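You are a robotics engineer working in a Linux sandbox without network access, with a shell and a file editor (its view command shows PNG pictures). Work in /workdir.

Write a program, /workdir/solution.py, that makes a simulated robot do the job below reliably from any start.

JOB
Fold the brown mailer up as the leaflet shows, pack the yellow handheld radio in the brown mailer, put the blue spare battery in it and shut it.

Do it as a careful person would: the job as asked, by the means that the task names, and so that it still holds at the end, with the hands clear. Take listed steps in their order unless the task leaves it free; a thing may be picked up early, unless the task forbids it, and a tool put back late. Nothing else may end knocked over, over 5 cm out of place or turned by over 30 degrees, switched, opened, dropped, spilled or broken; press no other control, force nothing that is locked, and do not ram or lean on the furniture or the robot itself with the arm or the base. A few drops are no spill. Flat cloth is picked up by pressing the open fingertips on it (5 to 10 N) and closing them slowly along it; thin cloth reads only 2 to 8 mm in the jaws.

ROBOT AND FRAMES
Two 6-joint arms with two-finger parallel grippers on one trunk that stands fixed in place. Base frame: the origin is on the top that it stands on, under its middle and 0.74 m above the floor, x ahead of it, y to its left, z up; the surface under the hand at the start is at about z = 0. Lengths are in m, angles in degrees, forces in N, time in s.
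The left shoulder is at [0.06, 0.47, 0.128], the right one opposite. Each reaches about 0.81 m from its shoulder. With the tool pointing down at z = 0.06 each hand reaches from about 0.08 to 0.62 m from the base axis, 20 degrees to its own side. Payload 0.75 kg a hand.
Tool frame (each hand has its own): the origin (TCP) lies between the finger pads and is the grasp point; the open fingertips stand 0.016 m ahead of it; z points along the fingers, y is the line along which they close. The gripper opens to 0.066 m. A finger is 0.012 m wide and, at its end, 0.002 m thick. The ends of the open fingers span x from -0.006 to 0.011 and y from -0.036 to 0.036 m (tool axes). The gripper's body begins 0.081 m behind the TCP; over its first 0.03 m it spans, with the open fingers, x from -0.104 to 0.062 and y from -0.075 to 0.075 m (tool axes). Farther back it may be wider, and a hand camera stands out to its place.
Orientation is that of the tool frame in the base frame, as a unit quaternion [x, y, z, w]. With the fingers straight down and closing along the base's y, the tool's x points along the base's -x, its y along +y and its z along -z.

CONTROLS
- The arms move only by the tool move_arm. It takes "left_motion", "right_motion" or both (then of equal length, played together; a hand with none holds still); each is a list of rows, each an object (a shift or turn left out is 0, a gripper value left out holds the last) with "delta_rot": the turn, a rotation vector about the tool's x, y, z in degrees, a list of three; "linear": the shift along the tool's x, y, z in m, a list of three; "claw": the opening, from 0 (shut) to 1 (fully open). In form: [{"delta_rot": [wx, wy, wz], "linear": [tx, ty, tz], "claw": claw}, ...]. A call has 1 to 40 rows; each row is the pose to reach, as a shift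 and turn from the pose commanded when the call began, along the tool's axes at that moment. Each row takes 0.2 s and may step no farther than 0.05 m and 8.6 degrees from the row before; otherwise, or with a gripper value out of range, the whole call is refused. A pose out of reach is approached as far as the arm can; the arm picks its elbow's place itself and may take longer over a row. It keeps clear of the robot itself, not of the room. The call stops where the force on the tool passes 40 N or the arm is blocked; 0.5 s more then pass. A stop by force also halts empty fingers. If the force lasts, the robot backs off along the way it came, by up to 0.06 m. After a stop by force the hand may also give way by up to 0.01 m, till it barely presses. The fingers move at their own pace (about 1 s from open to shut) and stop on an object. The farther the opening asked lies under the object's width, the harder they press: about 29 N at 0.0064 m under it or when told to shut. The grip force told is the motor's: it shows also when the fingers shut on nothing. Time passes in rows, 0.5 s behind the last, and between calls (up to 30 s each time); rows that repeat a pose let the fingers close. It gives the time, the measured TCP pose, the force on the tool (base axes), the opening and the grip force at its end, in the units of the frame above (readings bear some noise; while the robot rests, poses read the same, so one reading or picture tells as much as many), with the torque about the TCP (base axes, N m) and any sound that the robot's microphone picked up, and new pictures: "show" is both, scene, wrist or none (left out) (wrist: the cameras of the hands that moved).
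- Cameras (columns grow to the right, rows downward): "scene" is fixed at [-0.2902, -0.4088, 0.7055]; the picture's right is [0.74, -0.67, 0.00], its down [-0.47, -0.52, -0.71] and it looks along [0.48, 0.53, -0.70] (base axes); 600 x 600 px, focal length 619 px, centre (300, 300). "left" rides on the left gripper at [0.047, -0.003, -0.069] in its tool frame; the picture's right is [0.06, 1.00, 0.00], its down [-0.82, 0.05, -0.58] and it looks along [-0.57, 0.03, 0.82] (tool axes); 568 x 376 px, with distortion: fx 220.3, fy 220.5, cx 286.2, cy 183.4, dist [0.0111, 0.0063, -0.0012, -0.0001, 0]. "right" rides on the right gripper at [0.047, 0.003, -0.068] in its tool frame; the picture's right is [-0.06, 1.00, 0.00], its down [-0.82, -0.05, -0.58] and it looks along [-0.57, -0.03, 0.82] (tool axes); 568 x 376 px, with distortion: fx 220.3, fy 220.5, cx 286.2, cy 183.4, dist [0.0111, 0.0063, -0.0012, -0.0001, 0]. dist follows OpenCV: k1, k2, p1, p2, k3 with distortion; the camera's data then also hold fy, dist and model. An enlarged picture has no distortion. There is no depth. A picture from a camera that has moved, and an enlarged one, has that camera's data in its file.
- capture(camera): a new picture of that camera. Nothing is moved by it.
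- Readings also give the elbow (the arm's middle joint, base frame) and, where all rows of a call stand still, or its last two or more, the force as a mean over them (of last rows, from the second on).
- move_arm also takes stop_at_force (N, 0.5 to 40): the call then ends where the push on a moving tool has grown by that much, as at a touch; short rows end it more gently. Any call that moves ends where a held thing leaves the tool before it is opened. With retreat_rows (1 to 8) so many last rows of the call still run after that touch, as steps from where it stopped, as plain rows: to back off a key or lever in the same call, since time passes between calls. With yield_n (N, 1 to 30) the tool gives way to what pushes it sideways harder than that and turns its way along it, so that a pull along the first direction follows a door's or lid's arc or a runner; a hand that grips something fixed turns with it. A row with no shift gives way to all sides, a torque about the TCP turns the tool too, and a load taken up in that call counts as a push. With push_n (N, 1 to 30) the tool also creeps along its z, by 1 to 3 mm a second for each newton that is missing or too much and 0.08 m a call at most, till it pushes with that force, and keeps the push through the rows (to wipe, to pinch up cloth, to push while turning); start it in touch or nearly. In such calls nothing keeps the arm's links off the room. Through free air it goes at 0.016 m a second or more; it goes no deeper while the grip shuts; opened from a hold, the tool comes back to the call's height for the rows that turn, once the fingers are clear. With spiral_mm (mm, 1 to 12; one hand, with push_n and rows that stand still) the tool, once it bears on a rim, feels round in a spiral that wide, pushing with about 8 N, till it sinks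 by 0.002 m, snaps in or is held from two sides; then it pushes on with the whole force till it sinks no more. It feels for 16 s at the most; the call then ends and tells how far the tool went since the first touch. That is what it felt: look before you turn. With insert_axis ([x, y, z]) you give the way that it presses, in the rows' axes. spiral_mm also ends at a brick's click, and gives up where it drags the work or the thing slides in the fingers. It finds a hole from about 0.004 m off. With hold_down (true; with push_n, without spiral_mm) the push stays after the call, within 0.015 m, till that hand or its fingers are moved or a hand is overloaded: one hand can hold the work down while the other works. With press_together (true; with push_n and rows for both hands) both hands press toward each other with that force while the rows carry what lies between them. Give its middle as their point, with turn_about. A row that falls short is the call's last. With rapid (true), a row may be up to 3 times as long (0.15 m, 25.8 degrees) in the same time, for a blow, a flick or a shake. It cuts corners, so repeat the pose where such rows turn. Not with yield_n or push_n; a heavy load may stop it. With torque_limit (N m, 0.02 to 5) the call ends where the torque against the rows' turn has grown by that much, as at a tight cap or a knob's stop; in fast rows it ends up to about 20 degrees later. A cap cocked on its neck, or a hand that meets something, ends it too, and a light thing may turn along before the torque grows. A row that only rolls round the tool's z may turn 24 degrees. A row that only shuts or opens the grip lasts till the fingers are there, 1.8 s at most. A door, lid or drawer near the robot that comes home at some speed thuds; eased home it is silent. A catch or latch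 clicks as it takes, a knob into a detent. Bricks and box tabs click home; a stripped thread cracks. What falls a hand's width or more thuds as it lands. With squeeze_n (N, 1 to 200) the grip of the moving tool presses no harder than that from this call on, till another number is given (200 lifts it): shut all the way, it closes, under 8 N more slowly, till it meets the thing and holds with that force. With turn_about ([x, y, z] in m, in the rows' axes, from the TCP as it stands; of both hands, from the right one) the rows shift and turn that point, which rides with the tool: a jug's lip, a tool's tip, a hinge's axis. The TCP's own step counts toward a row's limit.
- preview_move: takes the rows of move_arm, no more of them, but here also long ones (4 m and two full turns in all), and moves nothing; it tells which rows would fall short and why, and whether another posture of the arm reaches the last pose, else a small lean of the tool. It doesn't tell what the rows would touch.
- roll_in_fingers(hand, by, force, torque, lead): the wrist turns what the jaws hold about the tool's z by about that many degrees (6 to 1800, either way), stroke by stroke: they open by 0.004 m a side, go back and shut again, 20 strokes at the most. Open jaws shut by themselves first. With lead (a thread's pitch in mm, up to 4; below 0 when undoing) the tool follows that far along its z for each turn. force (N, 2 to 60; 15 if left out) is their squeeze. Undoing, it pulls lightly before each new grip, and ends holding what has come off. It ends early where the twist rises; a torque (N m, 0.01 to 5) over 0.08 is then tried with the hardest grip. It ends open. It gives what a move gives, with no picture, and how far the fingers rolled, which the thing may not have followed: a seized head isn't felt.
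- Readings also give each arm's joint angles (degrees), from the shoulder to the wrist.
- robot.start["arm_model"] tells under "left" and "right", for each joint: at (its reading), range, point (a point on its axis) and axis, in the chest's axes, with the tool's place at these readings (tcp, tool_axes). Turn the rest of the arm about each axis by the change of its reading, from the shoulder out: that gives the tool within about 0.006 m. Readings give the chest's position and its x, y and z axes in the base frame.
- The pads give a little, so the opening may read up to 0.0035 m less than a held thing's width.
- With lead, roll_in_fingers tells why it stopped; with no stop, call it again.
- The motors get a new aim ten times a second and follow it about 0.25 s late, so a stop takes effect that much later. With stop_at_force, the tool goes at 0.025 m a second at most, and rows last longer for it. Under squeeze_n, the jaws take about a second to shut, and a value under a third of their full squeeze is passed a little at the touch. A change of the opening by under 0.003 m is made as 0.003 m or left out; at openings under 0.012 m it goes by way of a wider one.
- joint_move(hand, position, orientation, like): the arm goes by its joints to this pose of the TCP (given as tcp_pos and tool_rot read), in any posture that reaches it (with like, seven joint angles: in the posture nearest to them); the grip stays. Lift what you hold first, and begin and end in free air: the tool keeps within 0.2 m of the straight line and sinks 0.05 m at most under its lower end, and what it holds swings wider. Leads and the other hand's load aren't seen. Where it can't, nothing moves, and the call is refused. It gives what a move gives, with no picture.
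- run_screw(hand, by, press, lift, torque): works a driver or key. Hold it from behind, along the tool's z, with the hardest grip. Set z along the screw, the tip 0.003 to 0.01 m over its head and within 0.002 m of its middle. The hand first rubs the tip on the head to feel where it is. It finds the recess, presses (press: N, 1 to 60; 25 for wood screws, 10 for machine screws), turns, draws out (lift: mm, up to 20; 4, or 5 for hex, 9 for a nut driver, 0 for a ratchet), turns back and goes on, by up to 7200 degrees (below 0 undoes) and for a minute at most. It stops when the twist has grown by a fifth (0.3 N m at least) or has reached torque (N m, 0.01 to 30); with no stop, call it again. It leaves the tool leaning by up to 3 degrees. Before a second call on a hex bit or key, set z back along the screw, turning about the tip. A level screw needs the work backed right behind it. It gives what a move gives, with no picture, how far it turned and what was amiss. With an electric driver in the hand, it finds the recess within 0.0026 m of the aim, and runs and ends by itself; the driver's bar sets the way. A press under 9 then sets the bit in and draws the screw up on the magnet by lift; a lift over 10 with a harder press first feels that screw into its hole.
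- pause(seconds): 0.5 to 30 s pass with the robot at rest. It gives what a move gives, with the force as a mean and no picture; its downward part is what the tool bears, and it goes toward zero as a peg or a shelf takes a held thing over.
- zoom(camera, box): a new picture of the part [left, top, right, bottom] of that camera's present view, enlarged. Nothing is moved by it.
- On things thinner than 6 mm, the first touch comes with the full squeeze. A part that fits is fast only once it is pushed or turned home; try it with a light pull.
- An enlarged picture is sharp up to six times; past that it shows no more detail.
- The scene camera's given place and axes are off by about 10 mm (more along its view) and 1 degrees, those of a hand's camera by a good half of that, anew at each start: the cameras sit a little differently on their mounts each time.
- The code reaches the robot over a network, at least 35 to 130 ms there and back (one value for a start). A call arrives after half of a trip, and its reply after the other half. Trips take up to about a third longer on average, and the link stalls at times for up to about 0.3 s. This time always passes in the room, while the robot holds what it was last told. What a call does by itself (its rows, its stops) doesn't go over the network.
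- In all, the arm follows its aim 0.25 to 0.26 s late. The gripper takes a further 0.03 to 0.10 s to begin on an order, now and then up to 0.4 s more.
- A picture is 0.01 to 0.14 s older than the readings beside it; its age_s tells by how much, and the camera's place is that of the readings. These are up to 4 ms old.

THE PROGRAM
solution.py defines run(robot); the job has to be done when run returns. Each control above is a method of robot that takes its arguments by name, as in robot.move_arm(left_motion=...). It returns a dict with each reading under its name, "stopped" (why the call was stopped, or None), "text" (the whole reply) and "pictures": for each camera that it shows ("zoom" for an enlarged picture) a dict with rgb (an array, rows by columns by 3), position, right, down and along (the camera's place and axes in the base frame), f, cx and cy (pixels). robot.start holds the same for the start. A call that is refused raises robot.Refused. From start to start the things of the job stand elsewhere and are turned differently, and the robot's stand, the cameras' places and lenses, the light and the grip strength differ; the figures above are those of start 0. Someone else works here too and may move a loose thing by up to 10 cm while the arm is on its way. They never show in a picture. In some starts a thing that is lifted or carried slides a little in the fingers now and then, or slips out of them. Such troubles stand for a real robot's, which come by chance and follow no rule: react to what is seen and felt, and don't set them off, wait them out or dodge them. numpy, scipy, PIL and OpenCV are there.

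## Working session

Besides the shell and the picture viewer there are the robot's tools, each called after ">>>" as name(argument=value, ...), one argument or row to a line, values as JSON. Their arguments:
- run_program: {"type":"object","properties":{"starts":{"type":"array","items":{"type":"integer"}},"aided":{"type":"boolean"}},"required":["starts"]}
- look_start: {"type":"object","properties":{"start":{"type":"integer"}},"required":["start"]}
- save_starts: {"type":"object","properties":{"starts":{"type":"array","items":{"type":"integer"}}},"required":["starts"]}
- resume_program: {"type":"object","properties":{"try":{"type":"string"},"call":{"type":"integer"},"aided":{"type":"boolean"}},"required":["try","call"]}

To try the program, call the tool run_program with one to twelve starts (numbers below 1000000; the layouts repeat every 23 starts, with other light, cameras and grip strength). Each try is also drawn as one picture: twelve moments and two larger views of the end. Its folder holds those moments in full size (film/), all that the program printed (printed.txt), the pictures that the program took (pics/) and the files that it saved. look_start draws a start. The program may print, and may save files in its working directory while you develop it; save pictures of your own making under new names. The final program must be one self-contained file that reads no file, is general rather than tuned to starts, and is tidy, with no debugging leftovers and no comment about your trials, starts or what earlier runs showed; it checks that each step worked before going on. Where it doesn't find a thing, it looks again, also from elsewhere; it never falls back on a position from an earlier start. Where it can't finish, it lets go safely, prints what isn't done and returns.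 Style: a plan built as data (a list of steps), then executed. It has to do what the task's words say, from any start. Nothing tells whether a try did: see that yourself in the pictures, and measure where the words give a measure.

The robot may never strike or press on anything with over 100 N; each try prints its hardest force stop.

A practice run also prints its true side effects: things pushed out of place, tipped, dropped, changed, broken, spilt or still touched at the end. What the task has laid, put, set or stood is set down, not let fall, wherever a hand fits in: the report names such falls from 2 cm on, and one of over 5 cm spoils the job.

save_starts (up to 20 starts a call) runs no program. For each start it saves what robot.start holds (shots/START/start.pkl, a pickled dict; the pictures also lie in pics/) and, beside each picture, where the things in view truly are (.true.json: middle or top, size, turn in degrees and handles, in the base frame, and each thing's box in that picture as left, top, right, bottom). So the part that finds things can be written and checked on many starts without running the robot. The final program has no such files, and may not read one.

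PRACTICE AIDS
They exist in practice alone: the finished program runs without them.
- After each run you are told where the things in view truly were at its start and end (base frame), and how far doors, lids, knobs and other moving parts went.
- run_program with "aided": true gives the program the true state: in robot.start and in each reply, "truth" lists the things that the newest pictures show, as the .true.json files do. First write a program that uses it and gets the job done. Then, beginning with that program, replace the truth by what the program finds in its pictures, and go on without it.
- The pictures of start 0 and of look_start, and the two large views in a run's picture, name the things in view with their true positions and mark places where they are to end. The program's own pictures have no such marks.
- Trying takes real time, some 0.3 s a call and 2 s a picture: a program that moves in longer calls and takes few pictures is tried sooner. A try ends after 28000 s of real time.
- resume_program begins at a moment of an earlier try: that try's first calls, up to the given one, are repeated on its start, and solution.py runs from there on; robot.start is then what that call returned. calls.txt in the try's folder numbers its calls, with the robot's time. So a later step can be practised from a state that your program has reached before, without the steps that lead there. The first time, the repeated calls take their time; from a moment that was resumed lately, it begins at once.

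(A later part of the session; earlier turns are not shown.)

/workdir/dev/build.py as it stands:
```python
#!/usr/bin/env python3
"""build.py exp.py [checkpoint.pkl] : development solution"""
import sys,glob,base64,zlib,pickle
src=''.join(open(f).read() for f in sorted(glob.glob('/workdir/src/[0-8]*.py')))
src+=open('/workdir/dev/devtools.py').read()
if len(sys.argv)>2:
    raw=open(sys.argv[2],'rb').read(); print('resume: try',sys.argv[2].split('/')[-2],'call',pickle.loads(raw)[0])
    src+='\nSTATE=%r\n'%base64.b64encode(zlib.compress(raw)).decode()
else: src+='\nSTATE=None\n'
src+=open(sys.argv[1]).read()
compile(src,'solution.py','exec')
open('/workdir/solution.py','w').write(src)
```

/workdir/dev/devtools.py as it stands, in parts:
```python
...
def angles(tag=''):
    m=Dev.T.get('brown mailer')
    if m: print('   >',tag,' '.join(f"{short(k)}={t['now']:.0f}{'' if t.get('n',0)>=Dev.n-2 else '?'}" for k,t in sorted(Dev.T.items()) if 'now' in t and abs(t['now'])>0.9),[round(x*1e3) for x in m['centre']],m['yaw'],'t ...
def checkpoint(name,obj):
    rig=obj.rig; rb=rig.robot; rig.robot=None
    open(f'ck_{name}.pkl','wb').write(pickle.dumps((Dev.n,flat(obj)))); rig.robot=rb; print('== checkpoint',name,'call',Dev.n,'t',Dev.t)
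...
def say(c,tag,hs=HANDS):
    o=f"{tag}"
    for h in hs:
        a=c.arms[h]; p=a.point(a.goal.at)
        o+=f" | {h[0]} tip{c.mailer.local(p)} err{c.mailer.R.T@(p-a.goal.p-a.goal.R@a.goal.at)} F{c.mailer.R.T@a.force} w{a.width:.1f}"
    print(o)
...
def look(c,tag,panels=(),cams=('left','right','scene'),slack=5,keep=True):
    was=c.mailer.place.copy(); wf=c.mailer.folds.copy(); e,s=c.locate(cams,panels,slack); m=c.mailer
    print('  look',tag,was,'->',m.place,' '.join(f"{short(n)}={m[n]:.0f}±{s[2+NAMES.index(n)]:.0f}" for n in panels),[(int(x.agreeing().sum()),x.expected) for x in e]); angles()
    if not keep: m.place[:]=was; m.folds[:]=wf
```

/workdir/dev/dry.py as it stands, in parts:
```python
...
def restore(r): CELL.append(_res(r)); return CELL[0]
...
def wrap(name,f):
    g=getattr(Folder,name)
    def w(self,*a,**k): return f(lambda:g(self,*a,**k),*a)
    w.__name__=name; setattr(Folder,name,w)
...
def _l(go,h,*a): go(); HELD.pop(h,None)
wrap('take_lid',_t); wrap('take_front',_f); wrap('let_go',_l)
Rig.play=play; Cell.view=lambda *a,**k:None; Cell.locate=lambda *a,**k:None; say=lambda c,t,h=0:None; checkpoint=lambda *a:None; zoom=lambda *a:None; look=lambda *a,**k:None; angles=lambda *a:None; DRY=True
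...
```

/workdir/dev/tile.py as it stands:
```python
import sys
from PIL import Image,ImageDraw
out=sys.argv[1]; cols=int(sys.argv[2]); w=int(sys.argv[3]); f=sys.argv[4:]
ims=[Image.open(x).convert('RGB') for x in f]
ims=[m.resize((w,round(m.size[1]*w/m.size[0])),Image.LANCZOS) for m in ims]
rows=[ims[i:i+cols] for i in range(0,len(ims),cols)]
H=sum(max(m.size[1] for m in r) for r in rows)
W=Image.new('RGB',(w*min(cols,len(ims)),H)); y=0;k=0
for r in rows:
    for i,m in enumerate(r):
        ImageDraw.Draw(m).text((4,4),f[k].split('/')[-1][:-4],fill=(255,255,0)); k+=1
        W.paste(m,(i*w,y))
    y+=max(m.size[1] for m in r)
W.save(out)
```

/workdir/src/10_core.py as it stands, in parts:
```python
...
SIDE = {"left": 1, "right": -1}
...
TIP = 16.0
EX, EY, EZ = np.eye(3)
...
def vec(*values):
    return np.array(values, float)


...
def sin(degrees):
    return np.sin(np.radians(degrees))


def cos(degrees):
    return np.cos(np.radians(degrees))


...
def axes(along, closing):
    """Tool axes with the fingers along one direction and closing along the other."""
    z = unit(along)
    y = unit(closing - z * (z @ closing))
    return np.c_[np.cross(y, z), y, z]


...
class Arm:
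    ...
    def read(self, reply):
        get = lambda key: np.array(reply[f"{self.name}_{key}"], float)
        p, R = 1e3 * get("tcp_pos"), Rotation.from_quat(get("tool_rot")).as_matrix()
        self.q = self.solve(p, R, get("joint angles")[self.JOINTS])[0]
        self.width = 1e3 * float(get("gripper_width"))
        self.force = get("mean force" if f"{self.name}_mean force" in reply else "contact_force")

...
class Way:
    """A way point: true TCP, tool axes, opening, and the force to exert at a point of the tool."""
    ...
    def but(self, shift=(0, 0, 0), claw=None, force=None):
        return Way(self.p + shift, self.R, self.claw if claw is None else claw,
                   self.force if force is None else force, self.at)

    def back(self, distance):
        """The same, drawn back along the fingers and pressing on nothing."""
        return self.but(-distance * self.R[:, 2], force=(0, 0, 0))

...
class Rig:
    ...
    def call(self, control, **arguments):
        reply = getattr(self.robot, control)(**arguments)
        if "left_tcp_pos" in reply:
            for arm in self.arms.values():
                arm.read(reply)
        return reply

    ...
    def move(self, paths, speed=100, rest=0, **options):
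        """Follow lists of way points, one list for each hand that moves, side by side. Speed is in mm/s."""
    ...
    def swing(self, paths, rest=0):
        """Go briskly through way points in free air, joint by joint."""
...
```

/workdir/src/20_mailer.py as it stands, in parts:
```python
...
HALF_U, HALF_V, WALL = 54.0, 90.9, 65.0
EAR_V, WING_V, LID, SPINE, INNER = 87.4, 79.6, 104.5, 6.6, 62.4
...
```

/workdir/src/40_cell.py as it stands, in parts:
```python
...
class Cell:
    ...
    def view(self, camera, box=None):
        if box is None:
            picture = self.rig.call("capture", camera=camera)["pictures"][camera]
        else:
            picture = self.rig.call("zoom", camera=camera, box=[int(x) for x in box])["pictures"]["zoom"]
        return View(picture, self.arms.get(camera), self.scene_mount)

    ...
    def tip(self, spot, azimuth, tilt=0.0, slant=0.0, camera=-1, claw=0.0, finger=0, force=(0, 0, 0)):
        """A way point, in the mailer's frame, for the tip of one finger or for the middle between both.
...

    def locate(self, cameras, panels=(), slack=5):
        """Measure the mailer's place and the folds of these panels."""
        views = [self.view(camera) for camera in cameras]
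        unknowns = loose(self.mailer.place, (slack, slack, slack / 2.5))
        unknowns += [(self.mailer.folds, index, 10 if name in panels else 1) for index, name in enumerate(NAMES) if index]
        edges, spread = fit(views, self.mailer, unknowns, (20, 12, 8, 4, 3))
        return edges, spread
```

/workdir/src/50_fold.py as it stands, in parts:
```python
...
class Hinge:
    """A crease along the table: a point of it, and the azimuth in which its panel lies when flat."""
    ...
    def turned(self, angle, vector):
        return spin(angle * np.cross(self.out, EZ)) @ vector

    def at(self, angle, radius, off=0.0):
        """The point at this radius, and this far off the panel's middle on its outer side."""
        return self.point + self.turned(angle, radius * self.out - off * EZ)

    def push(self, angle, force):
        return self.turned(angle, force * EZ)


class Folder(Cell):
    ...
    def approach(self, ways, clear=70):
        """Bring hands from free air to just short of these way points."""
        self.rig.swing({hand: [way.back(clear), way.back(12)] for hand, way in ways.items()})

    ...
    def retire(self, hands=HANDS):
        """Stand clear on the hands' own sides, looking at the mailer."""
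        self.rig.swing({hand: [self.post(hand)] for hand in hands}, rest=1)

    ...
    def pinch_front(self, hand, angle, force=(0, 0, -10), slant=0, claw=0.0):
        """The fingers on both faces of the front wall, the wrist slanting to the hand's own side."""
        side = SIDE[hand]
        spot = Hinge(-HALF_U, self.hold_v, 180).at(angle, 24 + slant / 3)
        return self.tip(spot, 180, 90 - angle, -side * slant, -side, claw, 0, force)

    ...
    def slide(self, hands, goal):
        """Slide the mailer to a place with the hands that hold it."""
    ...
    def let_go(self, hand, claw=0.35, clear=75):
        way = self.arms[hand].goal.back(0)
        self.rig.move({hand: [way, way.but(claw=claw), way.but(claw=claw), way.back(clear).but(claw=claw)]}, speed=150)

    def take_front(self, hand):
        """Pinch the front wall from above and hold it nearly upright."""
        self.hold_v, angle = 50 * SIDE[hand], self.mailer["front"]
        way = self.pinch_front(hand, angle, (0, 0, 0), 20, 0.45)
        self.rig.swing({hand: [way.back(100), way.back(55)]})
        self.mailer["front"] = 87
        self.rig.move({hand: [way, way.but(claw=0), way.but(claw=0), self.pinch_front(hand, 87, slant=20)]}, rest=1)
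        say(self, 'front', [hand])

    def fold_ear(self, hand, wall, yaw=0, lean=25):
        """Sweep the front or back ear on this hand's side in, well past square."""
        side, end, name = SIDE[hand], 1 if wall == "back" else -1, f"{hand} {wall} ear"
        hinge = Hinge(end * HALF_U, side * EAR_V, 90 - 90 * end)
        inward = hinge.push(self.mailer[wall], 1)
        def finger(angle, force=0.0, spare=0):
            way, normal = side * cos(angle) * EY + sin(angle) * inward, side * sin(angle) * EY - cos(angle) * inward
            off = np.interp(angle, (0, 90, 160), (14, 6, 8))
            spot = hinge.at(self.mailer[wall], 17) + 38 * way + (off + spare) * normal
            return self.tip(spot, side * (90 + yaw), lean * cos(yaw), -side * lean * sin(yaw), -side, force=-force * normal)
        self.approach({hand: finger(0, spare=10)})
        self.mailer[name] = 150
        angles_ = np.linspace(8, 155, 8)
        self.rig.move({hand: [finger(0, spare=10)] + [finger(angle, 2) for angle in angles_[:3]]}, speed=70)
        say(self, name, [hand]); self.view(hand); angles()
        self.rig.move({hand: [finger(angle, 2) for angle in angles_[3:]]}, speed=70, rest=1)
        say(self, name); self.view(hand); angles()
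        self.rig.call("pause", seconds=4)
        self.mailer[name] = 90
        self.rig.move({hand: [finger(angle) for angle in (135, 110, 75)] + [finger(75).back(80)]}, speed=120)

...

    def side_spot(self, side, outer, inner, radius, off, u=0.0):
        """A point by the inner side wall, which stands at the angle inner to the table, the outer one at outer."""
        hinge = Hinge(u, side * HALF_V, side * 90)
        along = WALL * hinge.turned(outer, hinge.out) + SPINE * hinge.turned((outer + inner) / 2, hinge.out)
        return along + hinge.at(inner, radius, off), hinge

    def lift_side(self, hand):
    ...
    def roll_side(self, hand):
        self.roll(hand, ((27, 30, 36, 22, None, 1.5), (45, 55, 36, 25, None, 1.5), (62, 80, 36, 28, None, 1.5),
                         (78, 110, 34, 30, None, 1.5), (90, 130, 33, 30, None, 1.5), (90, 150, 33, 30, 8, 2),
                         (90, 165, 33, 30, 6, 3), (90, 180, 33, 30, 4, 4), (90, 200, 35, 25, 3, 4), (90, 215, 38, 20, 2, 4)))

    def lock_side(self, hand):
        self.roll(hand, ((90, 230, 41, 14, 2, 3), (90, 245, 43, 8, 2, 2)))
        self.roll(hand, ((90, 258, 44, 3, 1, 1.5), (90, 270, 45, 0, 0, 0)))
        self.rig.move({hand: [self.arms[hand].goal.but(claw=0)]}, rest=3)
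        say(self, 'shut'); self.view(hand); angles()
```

```bash
cd /workdir && head -n 32 runs/031_start14/printed.txt; ls runs/031_start14/pics | grep png | tr '\n' ' '
```

```text
steered | l tip[36.6 42.1  4.3] err[-1.4  1.8  0.8] F[-4.7  2.1 25.7] w0.0 | r tip[ 93.9 -42.2 120.6] err[-0.5 -0.2  0.3] F[ 7.6  0.9 -0.3] w2.7
   >  back=75 front=84 Lfe=-1 lid=-7 tuck=1 [168, 182, 2] -105.0 tilt 0
steered | l tip[36.6 41.9  4.3] err[-1.4  1.6  0.8] F[-4.3  1.3 25.6] w0.0 | r tip[130.5 -42.4 100.4] err[-1.7 -0.4 -0.8] F[-1.2 -4.8  0.7] w2.0
   >  back=47 front=84 Lfe=-1 lid=10 tuck=1 [168, 182, 2] -105.0 tilt 0
front | l tip[-58.2  50.5  30.1] err[-2.5  0.5 -2.1] F[-4.5  0.5  9.8] w2.0
steered | l tip[-62.5  52.4  29.5] err[-2.2  2.4 -2. ] F[-0.5 -0.5 11. ] w2.0 | r tip[ 44.2 -42.1  87.7] err[-6.1 -0.1 -0.4] F[ 2.4 -0.5  9.2] w2.0
   >  back=138 front=79 Lbe=-3 Lfe=-1 lid=-94 Rbe=-3 Rfe=-1 tuck=1 [164, 185, 2] -106.0 tilt 0
steered | l tip[-58.2  50.8  30. ] err[-1.5  0.8 -2.1] F[-5.6  5.1 15.9] w2.0 | r tip[109.  -43.6 108. ] err[-6.8 -1.6  1.9] F[-4.2 -6.3 -0.3] w2.0
   >  back=76 front=87 Lbe=-1 Lfe=-1? lid=-35 Rbe=-1 Rfe=-1 tuck=1 [165, 183, 3] -106.0 tilt 1
  look back [215. 138.   0.] -> [214.2 139.4  -0.2] front=84±0 back=70±1 lid=-46±1 tuck=-1±2 [(146, 451), (245, 421)]
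   >  back=72 front=85 Lbe=-1 Lfe=-1? lid=-47? Rbe=-1 Rfe=-1 tuck=1? [217, 142, 2] -90.0 tilt 0
== checkpoint back call 89 t 152.7
right back ear | r tip[  40.8 -121.3   22.3] err[ 2.7 -2.2 -2.9] F[ 2.2 -2.7 -3.8] w0.0
   >  back=96 front=90 Lbe=-1 Lfe=-1? Louter=1 lid=-48 Rbe=23 Rfe=-1 tuck=1? [217, 141, 6] -90.0 tilt 5
right back ear | l tip[-50.8  51.8  30.4] err[ 5.3  3.4 -1.7] F[-0.  12.1 18.9] w4.3 | r tip[ 79.3 -76.8  24.9] err[ 41.4 -20.5  -0.5] F[  1.1 -17.8   2.2] w0.0
   >  back=99 front=87 Lbe=-1 Lfe=-1? Louter=3 lid=-50 Rbe=42 Rfe=-1 Rinner=2 Rwing=4 Router=-6 Rtop=2 tuck=1? [233, 156, 5] -77.0 tilt 2
right front ear | r tip[ -32.4 -117.7   23.4] err[0.7 1.4 2.4] F[-2.9 -4.7  0.4] w0.0
   >  back=72 front=86 Lbe=-1 Lfe=-1 lid=-50? Rbe=21 Rfe=51 Rinner=1 Rwing=-1 Rtop=1 tuck=1? [217, 142, 2] -89.0 tilt 0
right front ear | l tip[-57.3  48.7  29.3] err[-1.2  0.3 -2.7] F[-2.2  4.3  9.2] w2.0 | r tip[-36.4 -55.1  24.3] err[-3.6  1.2  3.3] F[-0.6 -6.7  0.2] w0.0
   >  back=72 front=85 Lbe=-1 Lfe=-1 lid=-50? Rbe=21 Rfe=169 Rinner=1 Rwing=-1? Rtop=1 tuck=1? [217, 142, 2] -89.0 tilt 0
  look ears [214.2 139.4  -0.2] -> [214.2 139.7   0.7] front=82±0 back=71±0 lid=-52±0 [(260, 401), (268, 440), (258, 430)]
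   >  back=72? front=84? Lbe=-1 Lfe=-1 lid=-50? Rbe=21 Rfe=98 Rinner=1 Rwing=-1 Rtop=1 tuck=1? [217, 141, 2] -89.0 tilt 0
front | r tip[-56.4 -49.5  35. ] err[-0.8  0.5  2.9] F[-2.5 -8.5 14.5] w2.0
== checkpoint ear2 call 110 t 190.4
left back ear | l tip[ 38.1 119.3  24.5] err[ 0.5  0.2 -0.4] F[ 5.4  2.  -0.7] w0.0
   >  back=85 front=91 Lbe=38 Lfe=-1 lid=-53? Rbe=21 Rfe=98 Rinner=1? Rwing=-1? Router=1 Rtop=1 tuck=1? [231, 137, 7] -104.0 tilt 5
left back ear | l tip[39.  58.  25.3] err[1.5 1.7 0.3] F[-3.2  3.1  0.6] w0.0 | r tip[-54.2 -49.3  34.7] err[1.4 0.7 2.6] F[ 1.  -3.7 14.9] w2.0
   >  back=68 front=86 Lbe=148 Lfe=-1 lid=-53 Rbe=21 Rfe=98 Rinner=1? Rwing=-1? Rtop=1 tuck=1? [231, 137, 2] -104.0 tilt 0
left front ear | l tip[-29.9 118.9  19.9] err[ 2.1 -0.3  0.2] F[-2.6  3.5  0. ] w0.0
   >  back=66 front=86 Lbe=86 Lfe=48 lid=-53? Rbe=21 Rfe=98 Rinner=1 Rwing=-1? Rtop=1 tuck=1? [232, 137, 2] -105.0 tilt 0
left front ear | l tip[-29.   59.1  19.5] err[ 2.8  2.8 -0.2] F[6.  2.1 0.2] w0.0 | r tip[-55.4 -48.6  34.8] err[0.2 1.4 2.6] F[ 0.1 -4.3 13.4] w2.0
   >  back=66 front=84 Lbe=86 Lfe=151 lid=-53? Rbe=21 Rfe=98 Rinner=1 Rwing=-1? Rtop=1 tuck=1? [230, 138, 2] -104.0 tilt 0
100_scene.png 102_scene.png 108_scene.png 112_scene.png 116_right.png 117_scene.png 120_right.png 122_right.png 128_right.png 130_right.png 136_left.png 137_right.png 138_scene.png 145_left.png 147_left.png 153_left.png 155_left.png 161_left.png 163_left.png 171_right.png 173_right.png 178_right.png 180_right.png 182_right.png 184_right.png 
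```

```bash
cd /workdir/runs/031_start14/pics && python3 ../../../dev/tile.py ../../../tmp/a.png 3 520 117_scene.png 120_right.png 122_right.png 145_left.png 161_left.png 171_right.png 173_right.png 178_right.png 138_scene.png
```

```text
(no output)
```

View /workdir/tmp/a.png

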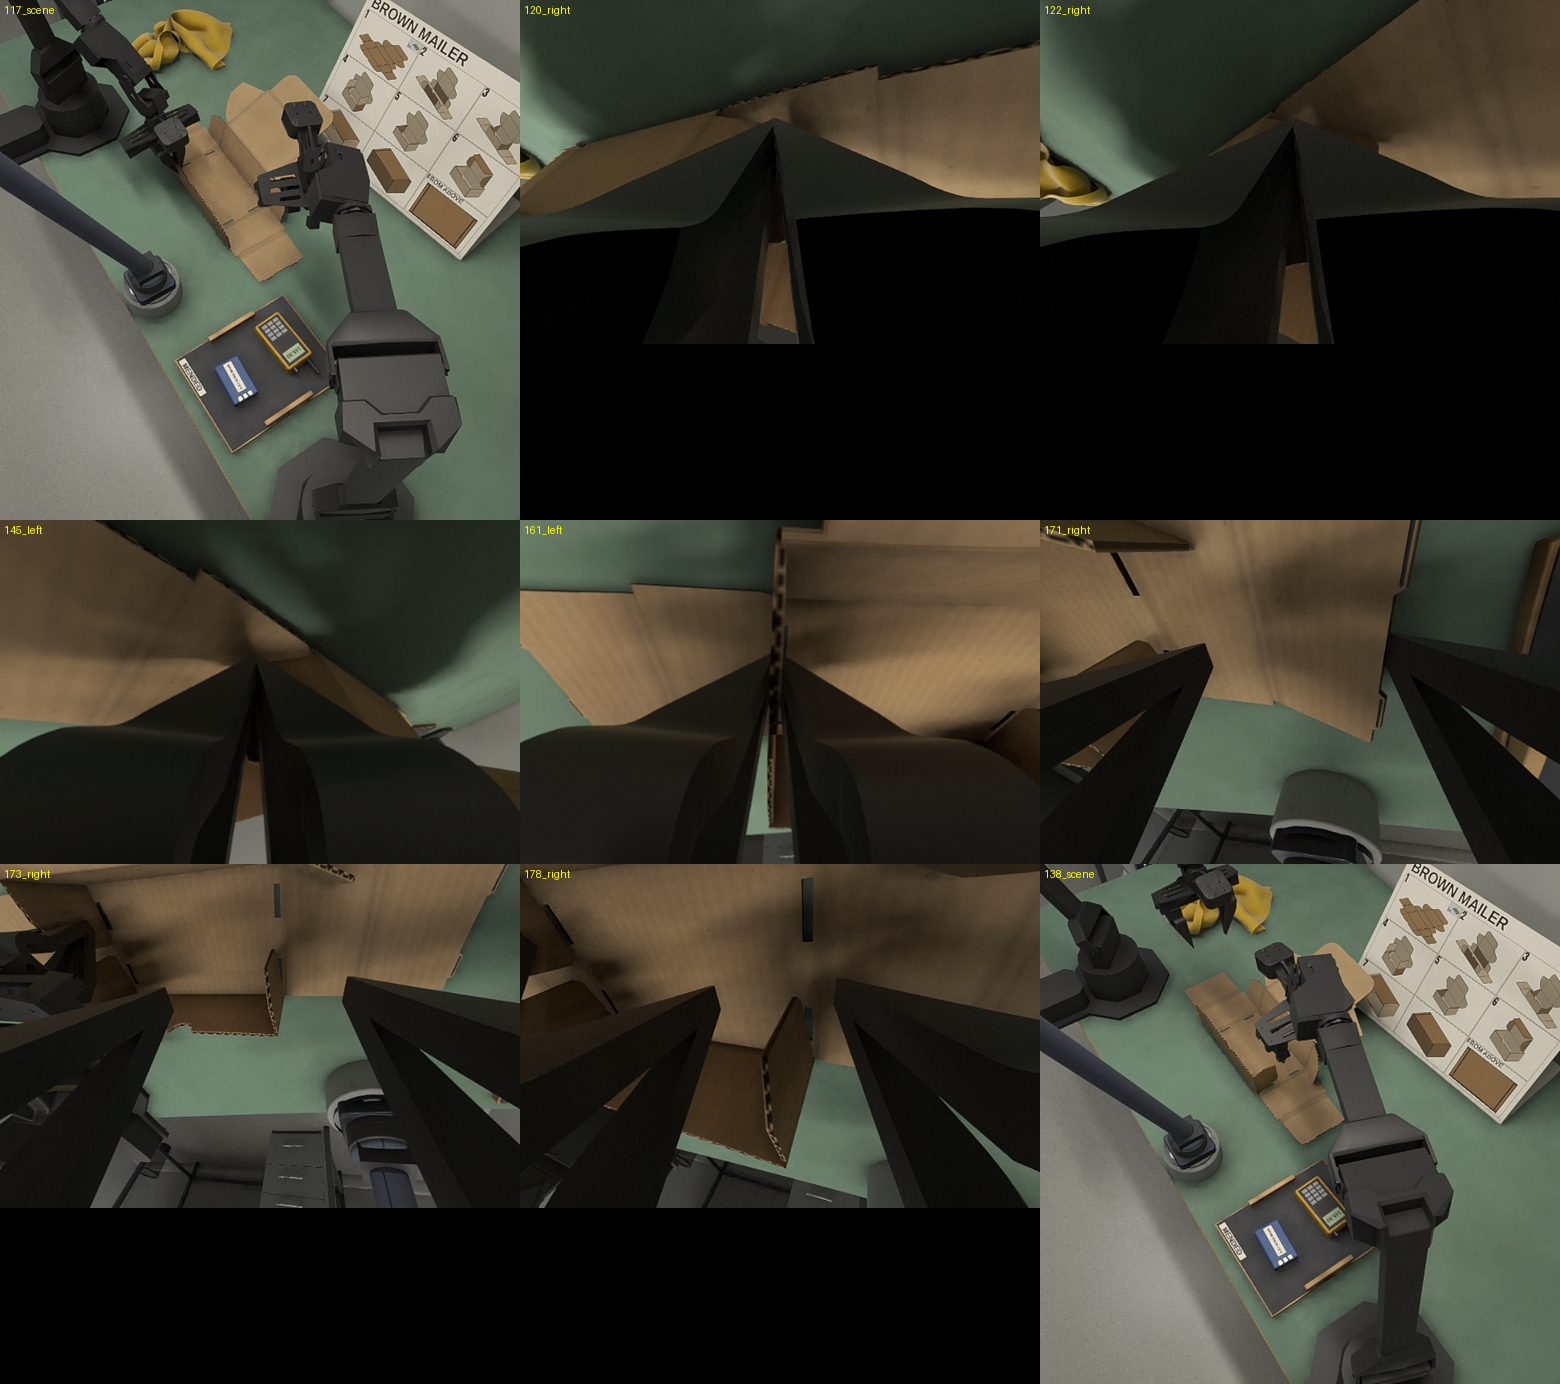

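```bash
cd /workdir && python3 - <<'E'
p='src/40_cell.py'; s=open(p).read()
s=s.replace('''    def locate(self''','''    def grip(self, spot, along, camera, claw=0.0, force=(0, 0, 0)):
        """A way point, in the mailer's frame, with the fingertips at a spot, pointing along, and the camera to one side."""
        R = self.mailer.R @ axes(along, np.cross(along, camera))
        return Way(self.mailer.at(*spot) - TIP * R[:, 2], R, claw, self.mailer.R @ np.asarray(force, float))

    def locate(self''')
open(p,'w').write(s)
p='src/50_fold.py'; s=open(p).read()
old=s[s.index('    def fold_ear'):s.index('    def side_spot')]
new='''    def fold_front_ear(self, hand):
        """Sweep the front ear on this hand's side in, well past square."""
        side, name, yaw, lean = SIDE[hand], f"{hand} front ear", 25 * (hand == "left"), 20
        hinge = Hinge(-HALF_U, side * EAR_V, 180)
        inward = hinge.push(self.mailer["front"], 1)
        def finger(angle, force=0.0, spare=0):
            way, normal = side * cos(angle) * EY + sin(angle) * inward, side * sin(angle) * EY - cos(angle) * inward
            off = np.interp(angle, (0, 90, 160), (12, 6, 8))
            spot = hinge.at(self.mailer["front"], 19) + 38 * way + (off + spare) * normal
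            return self.tip(spot, side * (90 + yaw), lean * cos(yaw), -side * lean * sin(yaw), -side, force=-force * normal)
        self.approach({hand: finger(0, spare=10)})
        self.mailer[name] = 150
        self.rig.move({hand: [finger(0, spare=10)] + [finger(angle, 2) for angle in np.linspace(8, 160, 8)]}, speed=80, rest=1)
        say(self, name); self.view(hand); angles()
        self.rig.call("pause", seconds=3)
        self.mailer[name] = 92
        self.rig.move({hand: [finger(angle) for angle in (135, 110, 75)] + [finger(75).back(80)]}, speed=120)

    def pinch_ear(self, hand, back, angle, claw=0.0, force=(0, 0, 0), deep=False):
        """The fingers on both faces of the back ear on this hand's side."""
        side = SIDE[hand]
        hinge = Hinge(HALF_U, side * EAR_V, 0)
        up, way = hinge.turned(back, EX), side * cos(angle) * EY + sin(angle) * hinge.push(back, 1)
        radius, out = (24, 30) if deep else (33, 37)
        return self.grip(hinge.at(back, radius) + out * way, -cos(14) * up - sin(14) * way, way, claw, force)

    def fold_back_ear(self, hand):
        """Pinch the back ear and turn it in, well past square."""
        mailer, name = self.mailer, f"{hand} back ear"
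        way = self.pinch_ear(hand, mailer["back"], 0, 0.5)
        self.rig.swing({hand: [way.back(90), way.back(45)]})
        self.rig.move({hand: [way, way.but(claw=0), way.but(claw=0)]}, rest=1)
        say(self, 'ear', [hand]); self.view(hand); angles()
        mailer[name] = 90
        self.rig.move({hand: [self.pinch_ear(hand, 78, angle) for angle in (10, 30, 50, 70, 90)]}, speed=100)
        say(self, 'ear90', [hand]); self.view(hand); angles()
        mailer[name] = 155
        self.rig.move({hand: [self.pinch_ear(hand, 78, angle) for angle in (110, 130, 145, 158)]}, speed=100, rest=1)
        say(self, 'ear158'); self.view(hand); angles()
        self.rig.call("pause", seconds=4)
        mailer[name] = 90
        self.rig.move({hand: [self.pinch_ear(hand, 78, angle) for angle in (135, 112, 90)]}, speed=100)

    def hold_ear(self, hand):
        """Take the pinched back ear deeper and press it down, which holds the mailer."""
        way = self.pinch_ear(hand, 76, 90, 0.25, deep=True)
        self.rig.move({hand: [self.arms[hand].goal.but(claw=0.25), way, way.but(claw=0), way.but(claw=0)]}, rest=1)
        self.steady(hand, 92)

    def steady(self, hand, back):
        self.mailer["back"] = min(back, 90)
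        self.rig.move({hand: [self.pinch_ear(hand, back, 90, force=(0, 0, -10), deep=True)]}, speed=50, rest=1)
        say(self, 'upright', [hand]); self.view(hand); angles()

'''
s=s.replace(old,new)
s=s.replace('''        self.mailer["front"] = 87
        self.rig.move({hand: [way, way.but(claw=0), way.but(claw=0), self.pinch_front(hand, 87, slant=20)]}, rest=1)''','''        self.mailer["front"] = 82
        self.rig.move({hand: [way, way.but(claw=0), way.but(claw=0), self.pinch_front(hand, 82, slant=20)]}, rest=1)''')
s=s.replace("self.hold_v, angle = 50 * SIDE[hand]","self.hold_v, angle = 60 * SIDE[hand]")
open(p,'w').write(s)
p='dev/dry.py'; s=open(p).read()
s=s.replace("wrap('take_lid',_t);","def _e(go,h,*a): HELD[h]=(h+' back ear',); go()\nwrap('fold_back_ear',_e); wrap('take_lid',_t);")
open(p,'w').write(s)
E
cat > dev/e15.py <<'E'
def run(robot):
    c=restore(robot)
    c.fold_front_ear('right'); c.fold_back_ear('right'); c.let_go('right',.3)
    c.let_go('left'); c.retire(); look(c,'ears',['front','back','lid']); c.take_front('right'); checkpoint('ear2',c)
    c.slide(['right'],vec(225,135,-15))
    c.fold_front_ear('left'); c.fold_back_ear('left'); checkpoint('ear4',c)
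    c.hold_ear('left'); c.let_go('right'); checkpoint('up',c)
    c.lift_side('right'); c.roll_side('right'); checkpoint('roll',c); c.lock_side('right')
E
python3 dev/build.py dev/e15.py runs/031_start14/ck_back.pkl && python3 dev/dry.py -v
```

```text
resume: try 031_start14 call 89
  2s approach fold_front_ear 9 {} r[ 78  20 102   9  38 -99]
  6s fold_front_ear run 13 {hands: 8, r.finger/Rfe: -1} r[  75   34   78   10   48 -102]
  11s fold_front_ear run 7 {r.finger/Rfe: 1} r[  71   16   93   11   52 -106]
  13s fold_back_ear _e 8 {} r[ 53  36  66  28  78 -33]
  15s fold_back_ear _e 9 {r.finger/Rwing: 0} r[ 55  39  69  29  72 -34]
  19s fold_back_ear _e 14 {} r[70 44 54  2 81 77]Traceback (most recent call last):
  File "/workdir/dev/dry.py", line 75, in <module>
    run(Mock()); print('time',round(Dev.t))
    ~~~^^^^^^^^
  File "<string>", line 1030, in run
  File "/workdir/dev/dry.py", line 67, in w
    def w(self,*a,**k): return f(lambda:g(self,*a,**k),*a)
                               ~^^^^^^^^^^^^^^^^^^^^^^^^^^
  File "/workdir/dev/dry.py", line 72, in _e
    def _e(go,h,*a): HELD[h]=(h+' back ear',); go()
                                               ~~^^
  File "/workdir/dev/dry.py", line 67, in <lambda>
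    def w(self,*a,**k): return f(lambda:g(self,*a,**k),*a)
                                        ~^^^^^^^^^^^^^
  File "<string>", line 910, in fold_back_ear
  File "<string>", line 239, in move
  File "<string>", line 160, in posture
Failed: the right hand cannot reach [245.  74.  56.]
```

```bash
cd /workdir && python3 - <<'E'
p='src/50_fold.py'; s=open(p).read()
old=s[s.index('    def pinch_ear'):s.index('    def steady')]
new='''    def pinch_ear(self, hand, back, angle, claw=0.0, force=(0, 0, 0), deep=False):
        """The fingers on both faces of the back ear on this hand's side, slanting away from the lid's wing."""
        side = SIDE[hand]
        hinge = Hinge(HALF_U, side * EAR_V, 0)
        up, way = hinge.turned(back, EX), side * cos(angle) * EY + sin(angle) * hinge.push(back, 1)
        radius, out, slant = (24, 30, 12) if deep else (34, 34, np.interp(angle, (20, 90), (36, 4)))
        return self.grip(hinge.at(back, radius) + out * way, -cos(slant) * up - sin(slant) * way, way, claw, force)

    def fold_back_ear(self, hand):
        """Take the back ear between the fingers and turn it in, well past square."""
        mailer, name = self.mailer, f"{hand} back ear"
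        way = self.pinch_ear(hand, mailer["back"], 0, 0.45)
        self.rig.swing({hand: [way.back(90), way.back(45)]})
        self.rig.move({hand: [way, way.but(claw=0.09)]}, rest=1)
        say(self, 'ear', [hand]); self.view(hand); angles()
        mailer[name] = 90
        self.rig.move({hand: [self.pinch_ear(hand, 76, angle, 0.09) for angle in (10, 30, 50, 70, 90)]}, speed=100)
        say(self, 'ear90', [hand]); self.view(hand); angles()
        mailer[name] = 155
        self.rig.move({hand: [self.pinch_ear(hand, 78, angle) for angle in (90, 90, 110, 130, 145, 158)]}, speed=100, rest=1)
        say(self, 'ear158'); self.view(hand); angles()
        self.rig.call("pause", seconds=4)
        mailer[name] = 90
        self.rig.move({hand: [self.pinch_ear(hand, 76, angle) for angle in (135, 112, 90)]}, speed=100)

    def hold_ear(self, hand):
        """Take the pinched back ear deeper and press it down, which holds the mailer."""
        way = self.pinch_ear(hand, 76, 90, 0.25, deep=True)
        self.rig.move({hand: [self.arms[hand].goal.but(claw=0.25), way, way.but(claw=0), way.but(claw=0)]}, rest=1)
        self.steady(hand, 92)

'''
s=s.replace(old,new)
open(p,'w').write(s)
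E
cat > dev/e15.py <<'E'
def run(robot):
    c=restore(robot)
    c.slide(['left'],vec(225,135,-15))
    c.fold_front_ear('right'); c.fold_back_ear('right'); c.let_go('right',.3)
    c.let_go('left'); c.retire(); look(c,'ears',['front','back','lid']); c.take_front('right'); checkpoint('ear2',c)
    c.fold_front_ear('left'); c.fold_back_ear('left'); checkpoint('ear4',c)
    c.hold_ear('left'); c.let_go('right'); checkpoint('up',c)
    c.lift_side('right'); c.roll_side('right'); checkpoint('roll',c); c.lock_side('right')
E
python3 dev/build.py dev/e15.py runs/031_start14/ck_back.pkl && python3 dev/dry.py -v
```

```text
resume: try 031_start14 call 89
  2s slide run 6 {} l[ 59  -9 141  17  31 -66]
  4s approach fold_front_ear 9 {r.post: -15} r[ 84  22  97  -2  40 -71]
  7s fold_front_ear run 13 {hands: 8, r.post: -15, r.finger/Rfe: -1} r[ 77  35  77   2  48 -80]
  12s fold_front_ear run 7 {r.finger/Rfe: 1} r[ 76  15  93   3  51 -82]
  15s fold_back_ear _e 8 {} r[ 52  14 110  56  36 -48]
  17s fold_back_ear _e 7 {r.finger/Rwing: 2} r[ 55  21 107  60  32 -51]
  21s fold_back_ear _e 17 {r.jstep: 22} r[66 43 57 14 81 86]
  24s fold_back_ear _e 14 {r.elbow: (18, 57)} r[ 65  63  19  14 102 156]
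  31s fold_back_ear _e 12 {r.elbow: (18, 57)} r[66 43 57 14 81 86]
  33s let_go 7 {} r[65 42 44 14 95 87]
  35s let_go 8 {l.finger/front: 0} l[ 55 -23 137  12  49 -62]
  38s retire run 9 {} l[ 41 -26 125   6  73 -53] r[ 67  16  77   8  75 -18]
  39s take_front 4 {} r[83 27 78 -7 56 19]
  41s take_front 9 {r.finger/Rfe: 0} r[ 83  34  76 -10  51  20]
  44s approach fold_front_ear 9 {r.finger/Rfe: 0, l.finger/Lfe: 2} l[  41  -18  151   23   42 -152]
  47s fold_front_ear run 13 {r.finger/Rfe: 0, l.finger/Lfe: -1} l[  52   -3  137   23   37 -142]
  52s fold_front_ear run 7 {r.finger/Rfe: 0} l[  35  -17  133   18   59 -150]
  54s fold_back_ear _e 7 {r.finger/Rfe: 0} l[  17   15  110   33   76 -100]
  56s fold_back_ear _e 7 {r.finger/Rfe: 0, l.finger/Lwing: 2} l[  21   18  114   36   69 -102]
  60s fold_back_ear _e 17 {r.finger/Rfe: 0} l[ 48  10 112   2  66  27]
  63s fold_back_ear _e 14 {r.finger/Rfe: 0} l[ 52  18 102  -1  70 100]
  70s fold_back_ear _e 12 {r.finger/Rfe: 0} l[ 48  10 112   2  66  27]
  73s hold_ear run 8 {r.finger/Rfe: 0} l[ 50   7 118  -2  56  32]
  74s steady hold_ear 4 {r.finger/Rfe: 0} l[ 58   1 130 -18  39  50]
  76s let_go 8 {r.finger/Rfe: 0} r[85 26 77 -9 59 20]
  79s approach crack 10 {} r[ 73  15 109   4  44 -85]
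  80s crack lift_side 5 {} r[ 73  18 108   4  43 -85] l[ 58   1 130 -18  39  50]
  82s crack lift_side 5 {} r[ 73  15 104   4  50 -85]
  84s lift_side run 9 {} r[ 73  29  64   4  76 -85]
  86s lift_side run 5 {} r[ 73   7 100   4  61 -85]
  88s roll roll_side 9 {} r[ 73   4 125   4  29 -86]
  94s roll roll_side 24 {} r[ 73  30  82   4  48 -85]
  95s roll lock_side 2 {} r[ 73  37  69   4  65 -85]
  96s roll lock_side 2 {r.finger/Router: 0, r.finger/Rinner: 0, r.finger/Rspine: 2} r[ 73  43  61   4  76 -85]
  97s lock_side run 4 {r.finger/Rfe: 1, r.finger/Router: 2, r.finger/Rbe: 0, r.finger/Rinner: 2, r.finger/Rspine: 2} r[ 73  43  61   4  76 -85]
time 97
```

```bash
cd /workdir && python3 - <<'E'
p='src/50_fold.py'; s=open(p).read()
s=s.replace("self.hold_v, angle = 60 * SIDE[hand]","self.hold_v, angle = 50 * SIDE[hand]")
s=s.replace("np.interp(angle, (20, 90), (36, 4))","np.interp(angle, (10, 90), (36, 0))")
s=s.replace("[self.pinch_ear(hand, 76, angle, 0.09) for angle in (10, 30, 50, 70, 90)]","[self.pinch_ear(hand, 74 + angle / 9, angle, 0.09) for angle in (10, 30, 50, 70, 90)]")
s=s.replace("[self.pinch_ear(hand, 78, angle) for angle in (90, 90, 110, 130, 145, 158)]","[self.pinch_ear(hand, 85, angle) for angle in (90, 90, 110, 130, 145, 158)]")
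s=s.replace("[self.pinch_ear(hand, 76, angle) for angle in (135, 112, 90)]","[self.pinch_ear(hand, back, angle) for back, angle in ((85, 135), (82, 112), (76, 90))]")
open(p,'w').write(s)
E
cat > dev/e15.py <<'E'
def run(robot):
    c=restore(robot)
    c.fold_front_ear('right'); c.slide(['left'],vec(220,128,-15)); c.fold_back_ear('right'); c.let_go('right',.3)
    c.let_go('left'); c.retire(); look(c,'ears',['front','back','lid']); c.take_front('right'); checkpoint('ear2',c)
    c.fold_front_ear('left'); c.fold_back_ear('left'); checkpoint('ear4',c)
    c.hold_ear('left'); c.let_go('right'); c.slide(['left'],vec(220,138,-10)); checkpoint('up',c)
    c.lift_side('right'); c.roll_side('right'); checkpoint('roll',c); c.lock_side('right')
E
python3 dev/build.py dev/e15.py runs/031_start14/ck_back.pkl && python3 dev/dry.py
```

```text
resume: try 031_start14 call 89
  6s fold_front_ear run 13 {hands: 8, r.finger/Rfe: -1}
  11s fold_front_ear run 7 {r.finger/Rfe: 1}
  17s fold_back_ear _e 7 {r.finger/Rwing: 2}
  21s fold_back_ear _e 18 {r.jstep: 18}
  36s let_go 8 {l.finger/front: 0}
  44s approach fold_front_ear 9 {l.finger/Lfe: 2}
  47s fold_front_ear run 13 {l.finger/Lfe: -1}
  56s fold_back_ear _e 7 {l.finger/Lwing: 2}
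  77s let_go 8 {r.finger/Rfe: 2}
  98s roll lock_side 2 {r.finger/Router: 0, r.finger/Rinner: 0, r.finger/Rspine: 2}
  100s lock_side run 4 {r.finger/Rfe: 1, r.finger/Router: 2, r.finger/Rbe: 0, r.finger/Rinner: 2, r.finger/Rspine: 2}
time 100
```

>>> resume_program(
  try="031_start14",
  call=89,
  aided=true,
)

```text
start 14: the program ran to its end; ended at 267 s after 58 calls; force stops 0; side effects: parcel right back ear is still touched; parcel left back ear is still touched; parcel right front ear is still touched; picture: runs/032_start14/film.png
truly, at the start (base frame, m): brown mailer middle [0.156, 0.147, 0.002], turned -92.0 degrees; yellow handheld radio middle [0.136, -0.223, 0.021], turned -86.0 degrees; brown mailer inside top [0.16, 0.147, 0.003], turned -92.0 degrees; blue spare battery middle [0.035, -0.221, 0.019], turned -93.0 degrees; brown mailer lid middle [0.327, 0.141, 0.002], turned to -0.0 degrees (shut 90.0, open 0.0); brown mailer back wall middle [0.242, 0.144, 0.002], turned to -0.0 degrees (shut 90.0, open 0.0); brown mailer left lid wing middle [0.331, 0.244, 0.002], turned to 0.0 degrees (shut 90.0, open 0.0); brown mailer left back ear middle [0.245, 0.255, 0.002], turned to 0.0 degrees (shut 90.0, open 0.0); brown mailer tuck flap middle [0.408, 0.138, 0.002], turned to -0.0 degrees (shut 90.0, open 0.0); brown mailer right lid wing middle [0.323, 0.037, 0.002], turned to 0.0 degrees (shut 90.0, open 0.0); brown mailer right back ear middle [0.237, 0.033, 0.002], turned to 0.0 degrees (shut 90.0, open 0.0); brown mailer left outer wall middle [0.161, 0.271, 0.002], turned to -0.0 degrees (shut 90.0, open 0.0); brown mailer left wall top middle [0.162, 0.307, 0.002], turned to 0.0 degrees (shut 90.0, open 0.0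); brown mailer right inner wall middle [0.148, -0.047, 0.002], turned to 0.0 degrees (shut 90.0, open 0.0); mailer leaflet middle [0.565, -0.026, 0.133], turned -82.0 degrees; brown mailer right outer wall middle [0.151, 0.024, 0.002], turned to -0.0 degrees (shut 90.0, open 0.0)
truly, at the end (base frame, m): brown mailer middle [0.224, 0.142, 0.002], turned -99.0 degrees; yellow handheld radio middle [0.136, -0.223, 0.021], turned -86.0 degrees; brown mailer inside top [0.228, 0.142, 0.003], turned -99.0 degrees; blue spare battery middle [0.035, -0.221, 0.019], turned -93.0 degrees; brown mailer left back ear middle [0.27, 0.224, 0.034], turned to 88.9 degrees (shut 90.0, open 0.0); brown mailer right back ear middle [0.242, 0.05, 0.034], turned to 87.5 degrees (shut 90.0, open 0.0); brown mailer right front ear middle [0.176, 0.063, 0.036], turned to 92.9 degrees (shut 90.0, open 0.0); brown mailer left outer wall middle [0.243, 0.264, 0.002], turned to 0.4 degrees (shut 90.0, open 0.0); brown mailer left front ear middle [0.203, 0.235, 0.036], turned to 87.1 degrees (shut 90.0, open 0.0); brown mailer right outer wall middle [0.205, 0.02, 0.002], turned to 0.4 degrees (shut 90.0, open 0.0); brown mailer left wall top middle [0.249, 0.3, 0.002], turned to -0.0 degrees (shut 90.0, open 0.0); brown mailer right wall top middle [0.2, -0.015, 0.002], turned to -0.4 degrees (shut 90.0, open 0.0); brown mailer back wall middle [0.28, 0.134, 0.034], turned to 86.2 degrees (shut 90.0, open 0.0); brown mailer left lid wing middle [0.34, 0.229, 0.097], turned to 0.1 degrees (shut 90.0, open 0.0); brown mailer front wall middle [0.165, 0.151, 0.033], turned to 80.3 degrees (shut 90.0, open 0.0); brown mailer right inner wall middle [0.194, -0.05, 0.002], turned to -0.3 degrees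 (shut 90.0, open 0.0)
truly, parts that move: brown mailer lid turns from 90 (shut) to 0 (open) degrees: -0 at the start, -95.5 to 48.3 on the way, -50.3 at the end; brown mailer back wall turns from 90 (shut) to 0 (open) degrees: -0 at the start, -0 to 138.6 on the way, 86.2 at the end; brown mailer left lid wing turns from 90 (shut) to 0 (open) degrees: 0 at the start, 0 to 0.2 on the way, 0.1 at the end; brown mailer left back ear turns from 90 (shut) to 0 (open) degrees: 0 at the start, -5.6 to 146 on the way, 88.9 at the end; brown mailer tuck flap turns from 90 (shut) to 0 (open) degrees: -0 at the start, -0 to 1.2 on the way, 1.1 at the end; brown mailer right lid wing turns from 90 (shut) to 0 (open) degrees: 0 at the start, 0 to 0.1 on the way, 0.1 at the end; brown mailer right back ear turns from 90 (shut) to 0 (open) degrees: 0 at the start, -5.6 to 146.6 on the way, 87.5 at the end; brown mailer left outer wall turns from 90 (shut) to 0 (open) degrees: -0 at the start, -0 to 0.6 on the way, 0.4 at the end
2.0
== checkpoint ear2 call 112 t 201.2
left front ear | l tip[-33.5  56.2  22.3] err[ 2.9  1.8 -0.9] F[5.5 1.4 2.8] w0.0 | r tip[-59.3 -49.   34.2] err[-1.1  1.   2.3] F[-0.8 -3.1 12.3] w2.0
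   >  back=72 front=79 Lbe=-1 Lfe=151 lid=-50? Rbe=85 Rfe=98 tuck=1? [225, 129, 2] -105.0 tilt 0
ear | l tip[ 65.3 120.4  31.6] err[ 0.6 -1.  -2.2] F[ 1.  -0.1  1.6] w6.2
   >  back=72 front=81 Lbe=-1 Lfe=87 lid=-50? Rbe=85 Rfe=98 tuck=1? [225, 129, 2] -105.0 tilt 0
ear90 | l tip[25.  89.7 38.8] err[ 1.3  2.3 -0.1] F[-3.   3.8 -0.5] w6.6
   >  back=75 front=83 Lbe=84 Lfe=87 lid=-50? Rbe=85 Rfe=98 tuck=1? [224, 129, 3] -105.0 tilt 2
ear158 | l tip[39.2 59.7 33.9] err[-5.1  3.8 -2.6] F[-5.3  7.2 -0.4] w3.9 | r tip[-57.1 -48.5  34.3] err[1.2 1.5 2.5] F[ 0.1 -2.4 12.2] w2.3
   >  back=76 front=82 Lbe=146 Lfe=87 lid=-50 Rbe=85 Rfe=98 tuck=1? [225, 132, 3] -103.0 tilt 1
== checkpoint ear4 call 126 t 233.7
upright | l tip[24.  88.5 22.4] err[ 0.8  1.1 -2. ] F[ 5.8 -3.2  4.3] w2.0
   >  back=85 front=81 Lbe=89 Lfe=87 lid=-50? Rbe=85 Rfe=98 tuck=1? [227, 129, 2] -104.0 tilt 0
== checkpoint up call 131 t 243.3
edge | l tip[20.3 90.  21.7] err[-2.9  2.6 -2.7] F[1.1 1.  3.2] w2.0 | r tip[  -1.  -223.4    2. ] err[-1.   2.5  1.3] F[-0.8 -8.3  0.7] w65.9
lifted | r tip[  -1.3 -218.    37. ] err[-1.3  3.  -0.6] F[ 0.1 -2.6 -3.8] w65.9
   >  back=86 front=81 Lbe=89 Lfe=87 lid=-50? Rbe=85 Rfe=98 Rinner=6 Router=10 Rtop=7 tuck=1? [225, 143, 2] -99.0 tilt 0
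up | l tip[20.  89.7 21.6] err[-3.2  2.3 -2.8] F[1.  1.1 4. ] w2.0 | r tip[   0.8 -123.6  125. ] err[ 0.8 -1.9 -2.8] F[-1.  -8.  -2.2] w65.9
   >  back=86 front=81 Lbe=89 Lfe=87 lid=-50 Rbe=85 Rfe=98 Rinner=6 Router=10 Rtop=7 tuck=1? [225, 143, 2] -99.0 tilt 0
roll 215 | r tip[  2.8 -57.5  43.8] err[ 2.8 -5.  -6. ] F[-0.4 -5.7  0.1] w44.1
   >  back=86 front=81 Lbe=89 Lfe=87 lid=-50 Rbe=85 Rfe=98 tuck=1? [224, 142, 2] -99.0 tilt 0
== checkpoint roll call 141 t 262.0
roll 245 | r tip[  1.2 -65.9  30.1] err[ 1.2 -1.9  0.1] F[-1.1 -6.5  0.3] w29.3
   >  back=86 front=81 Lbe=89 Lfe=87 lid=-50? Rbe=85 Rfe=98 tuck=1? [224, 142, 2] -99.0 tilt 0
roll 270 | r tip[  1.5 -81.3  25.5] err[1.5 0.5 4. ] F[-1.4 -7.9 -0.2] w10.1
   >  back=86 front=81 Lbe=89 Lfe=87 lid=-50? Rbe=86 Rfe=97 tuck=1? [224, 142, 2] -99.0 tilt 0
shut | l tip[19.8 89.5 21.4] err[-3.4  2.1 -3. ] F[1.3 0.6 4.2] w2.0 | r tip[  1.4 -81.2  25.8] err[1.4 0.6 4.3] F[-0.5 -8.  -0.1] w2.0
   >  back=86 front=80 Lbe=89 Lfe=87 lid=-50? Rbe=88 Rfe=93 tuck=1? [224, 142, 2] -99.0 tilt 0
```

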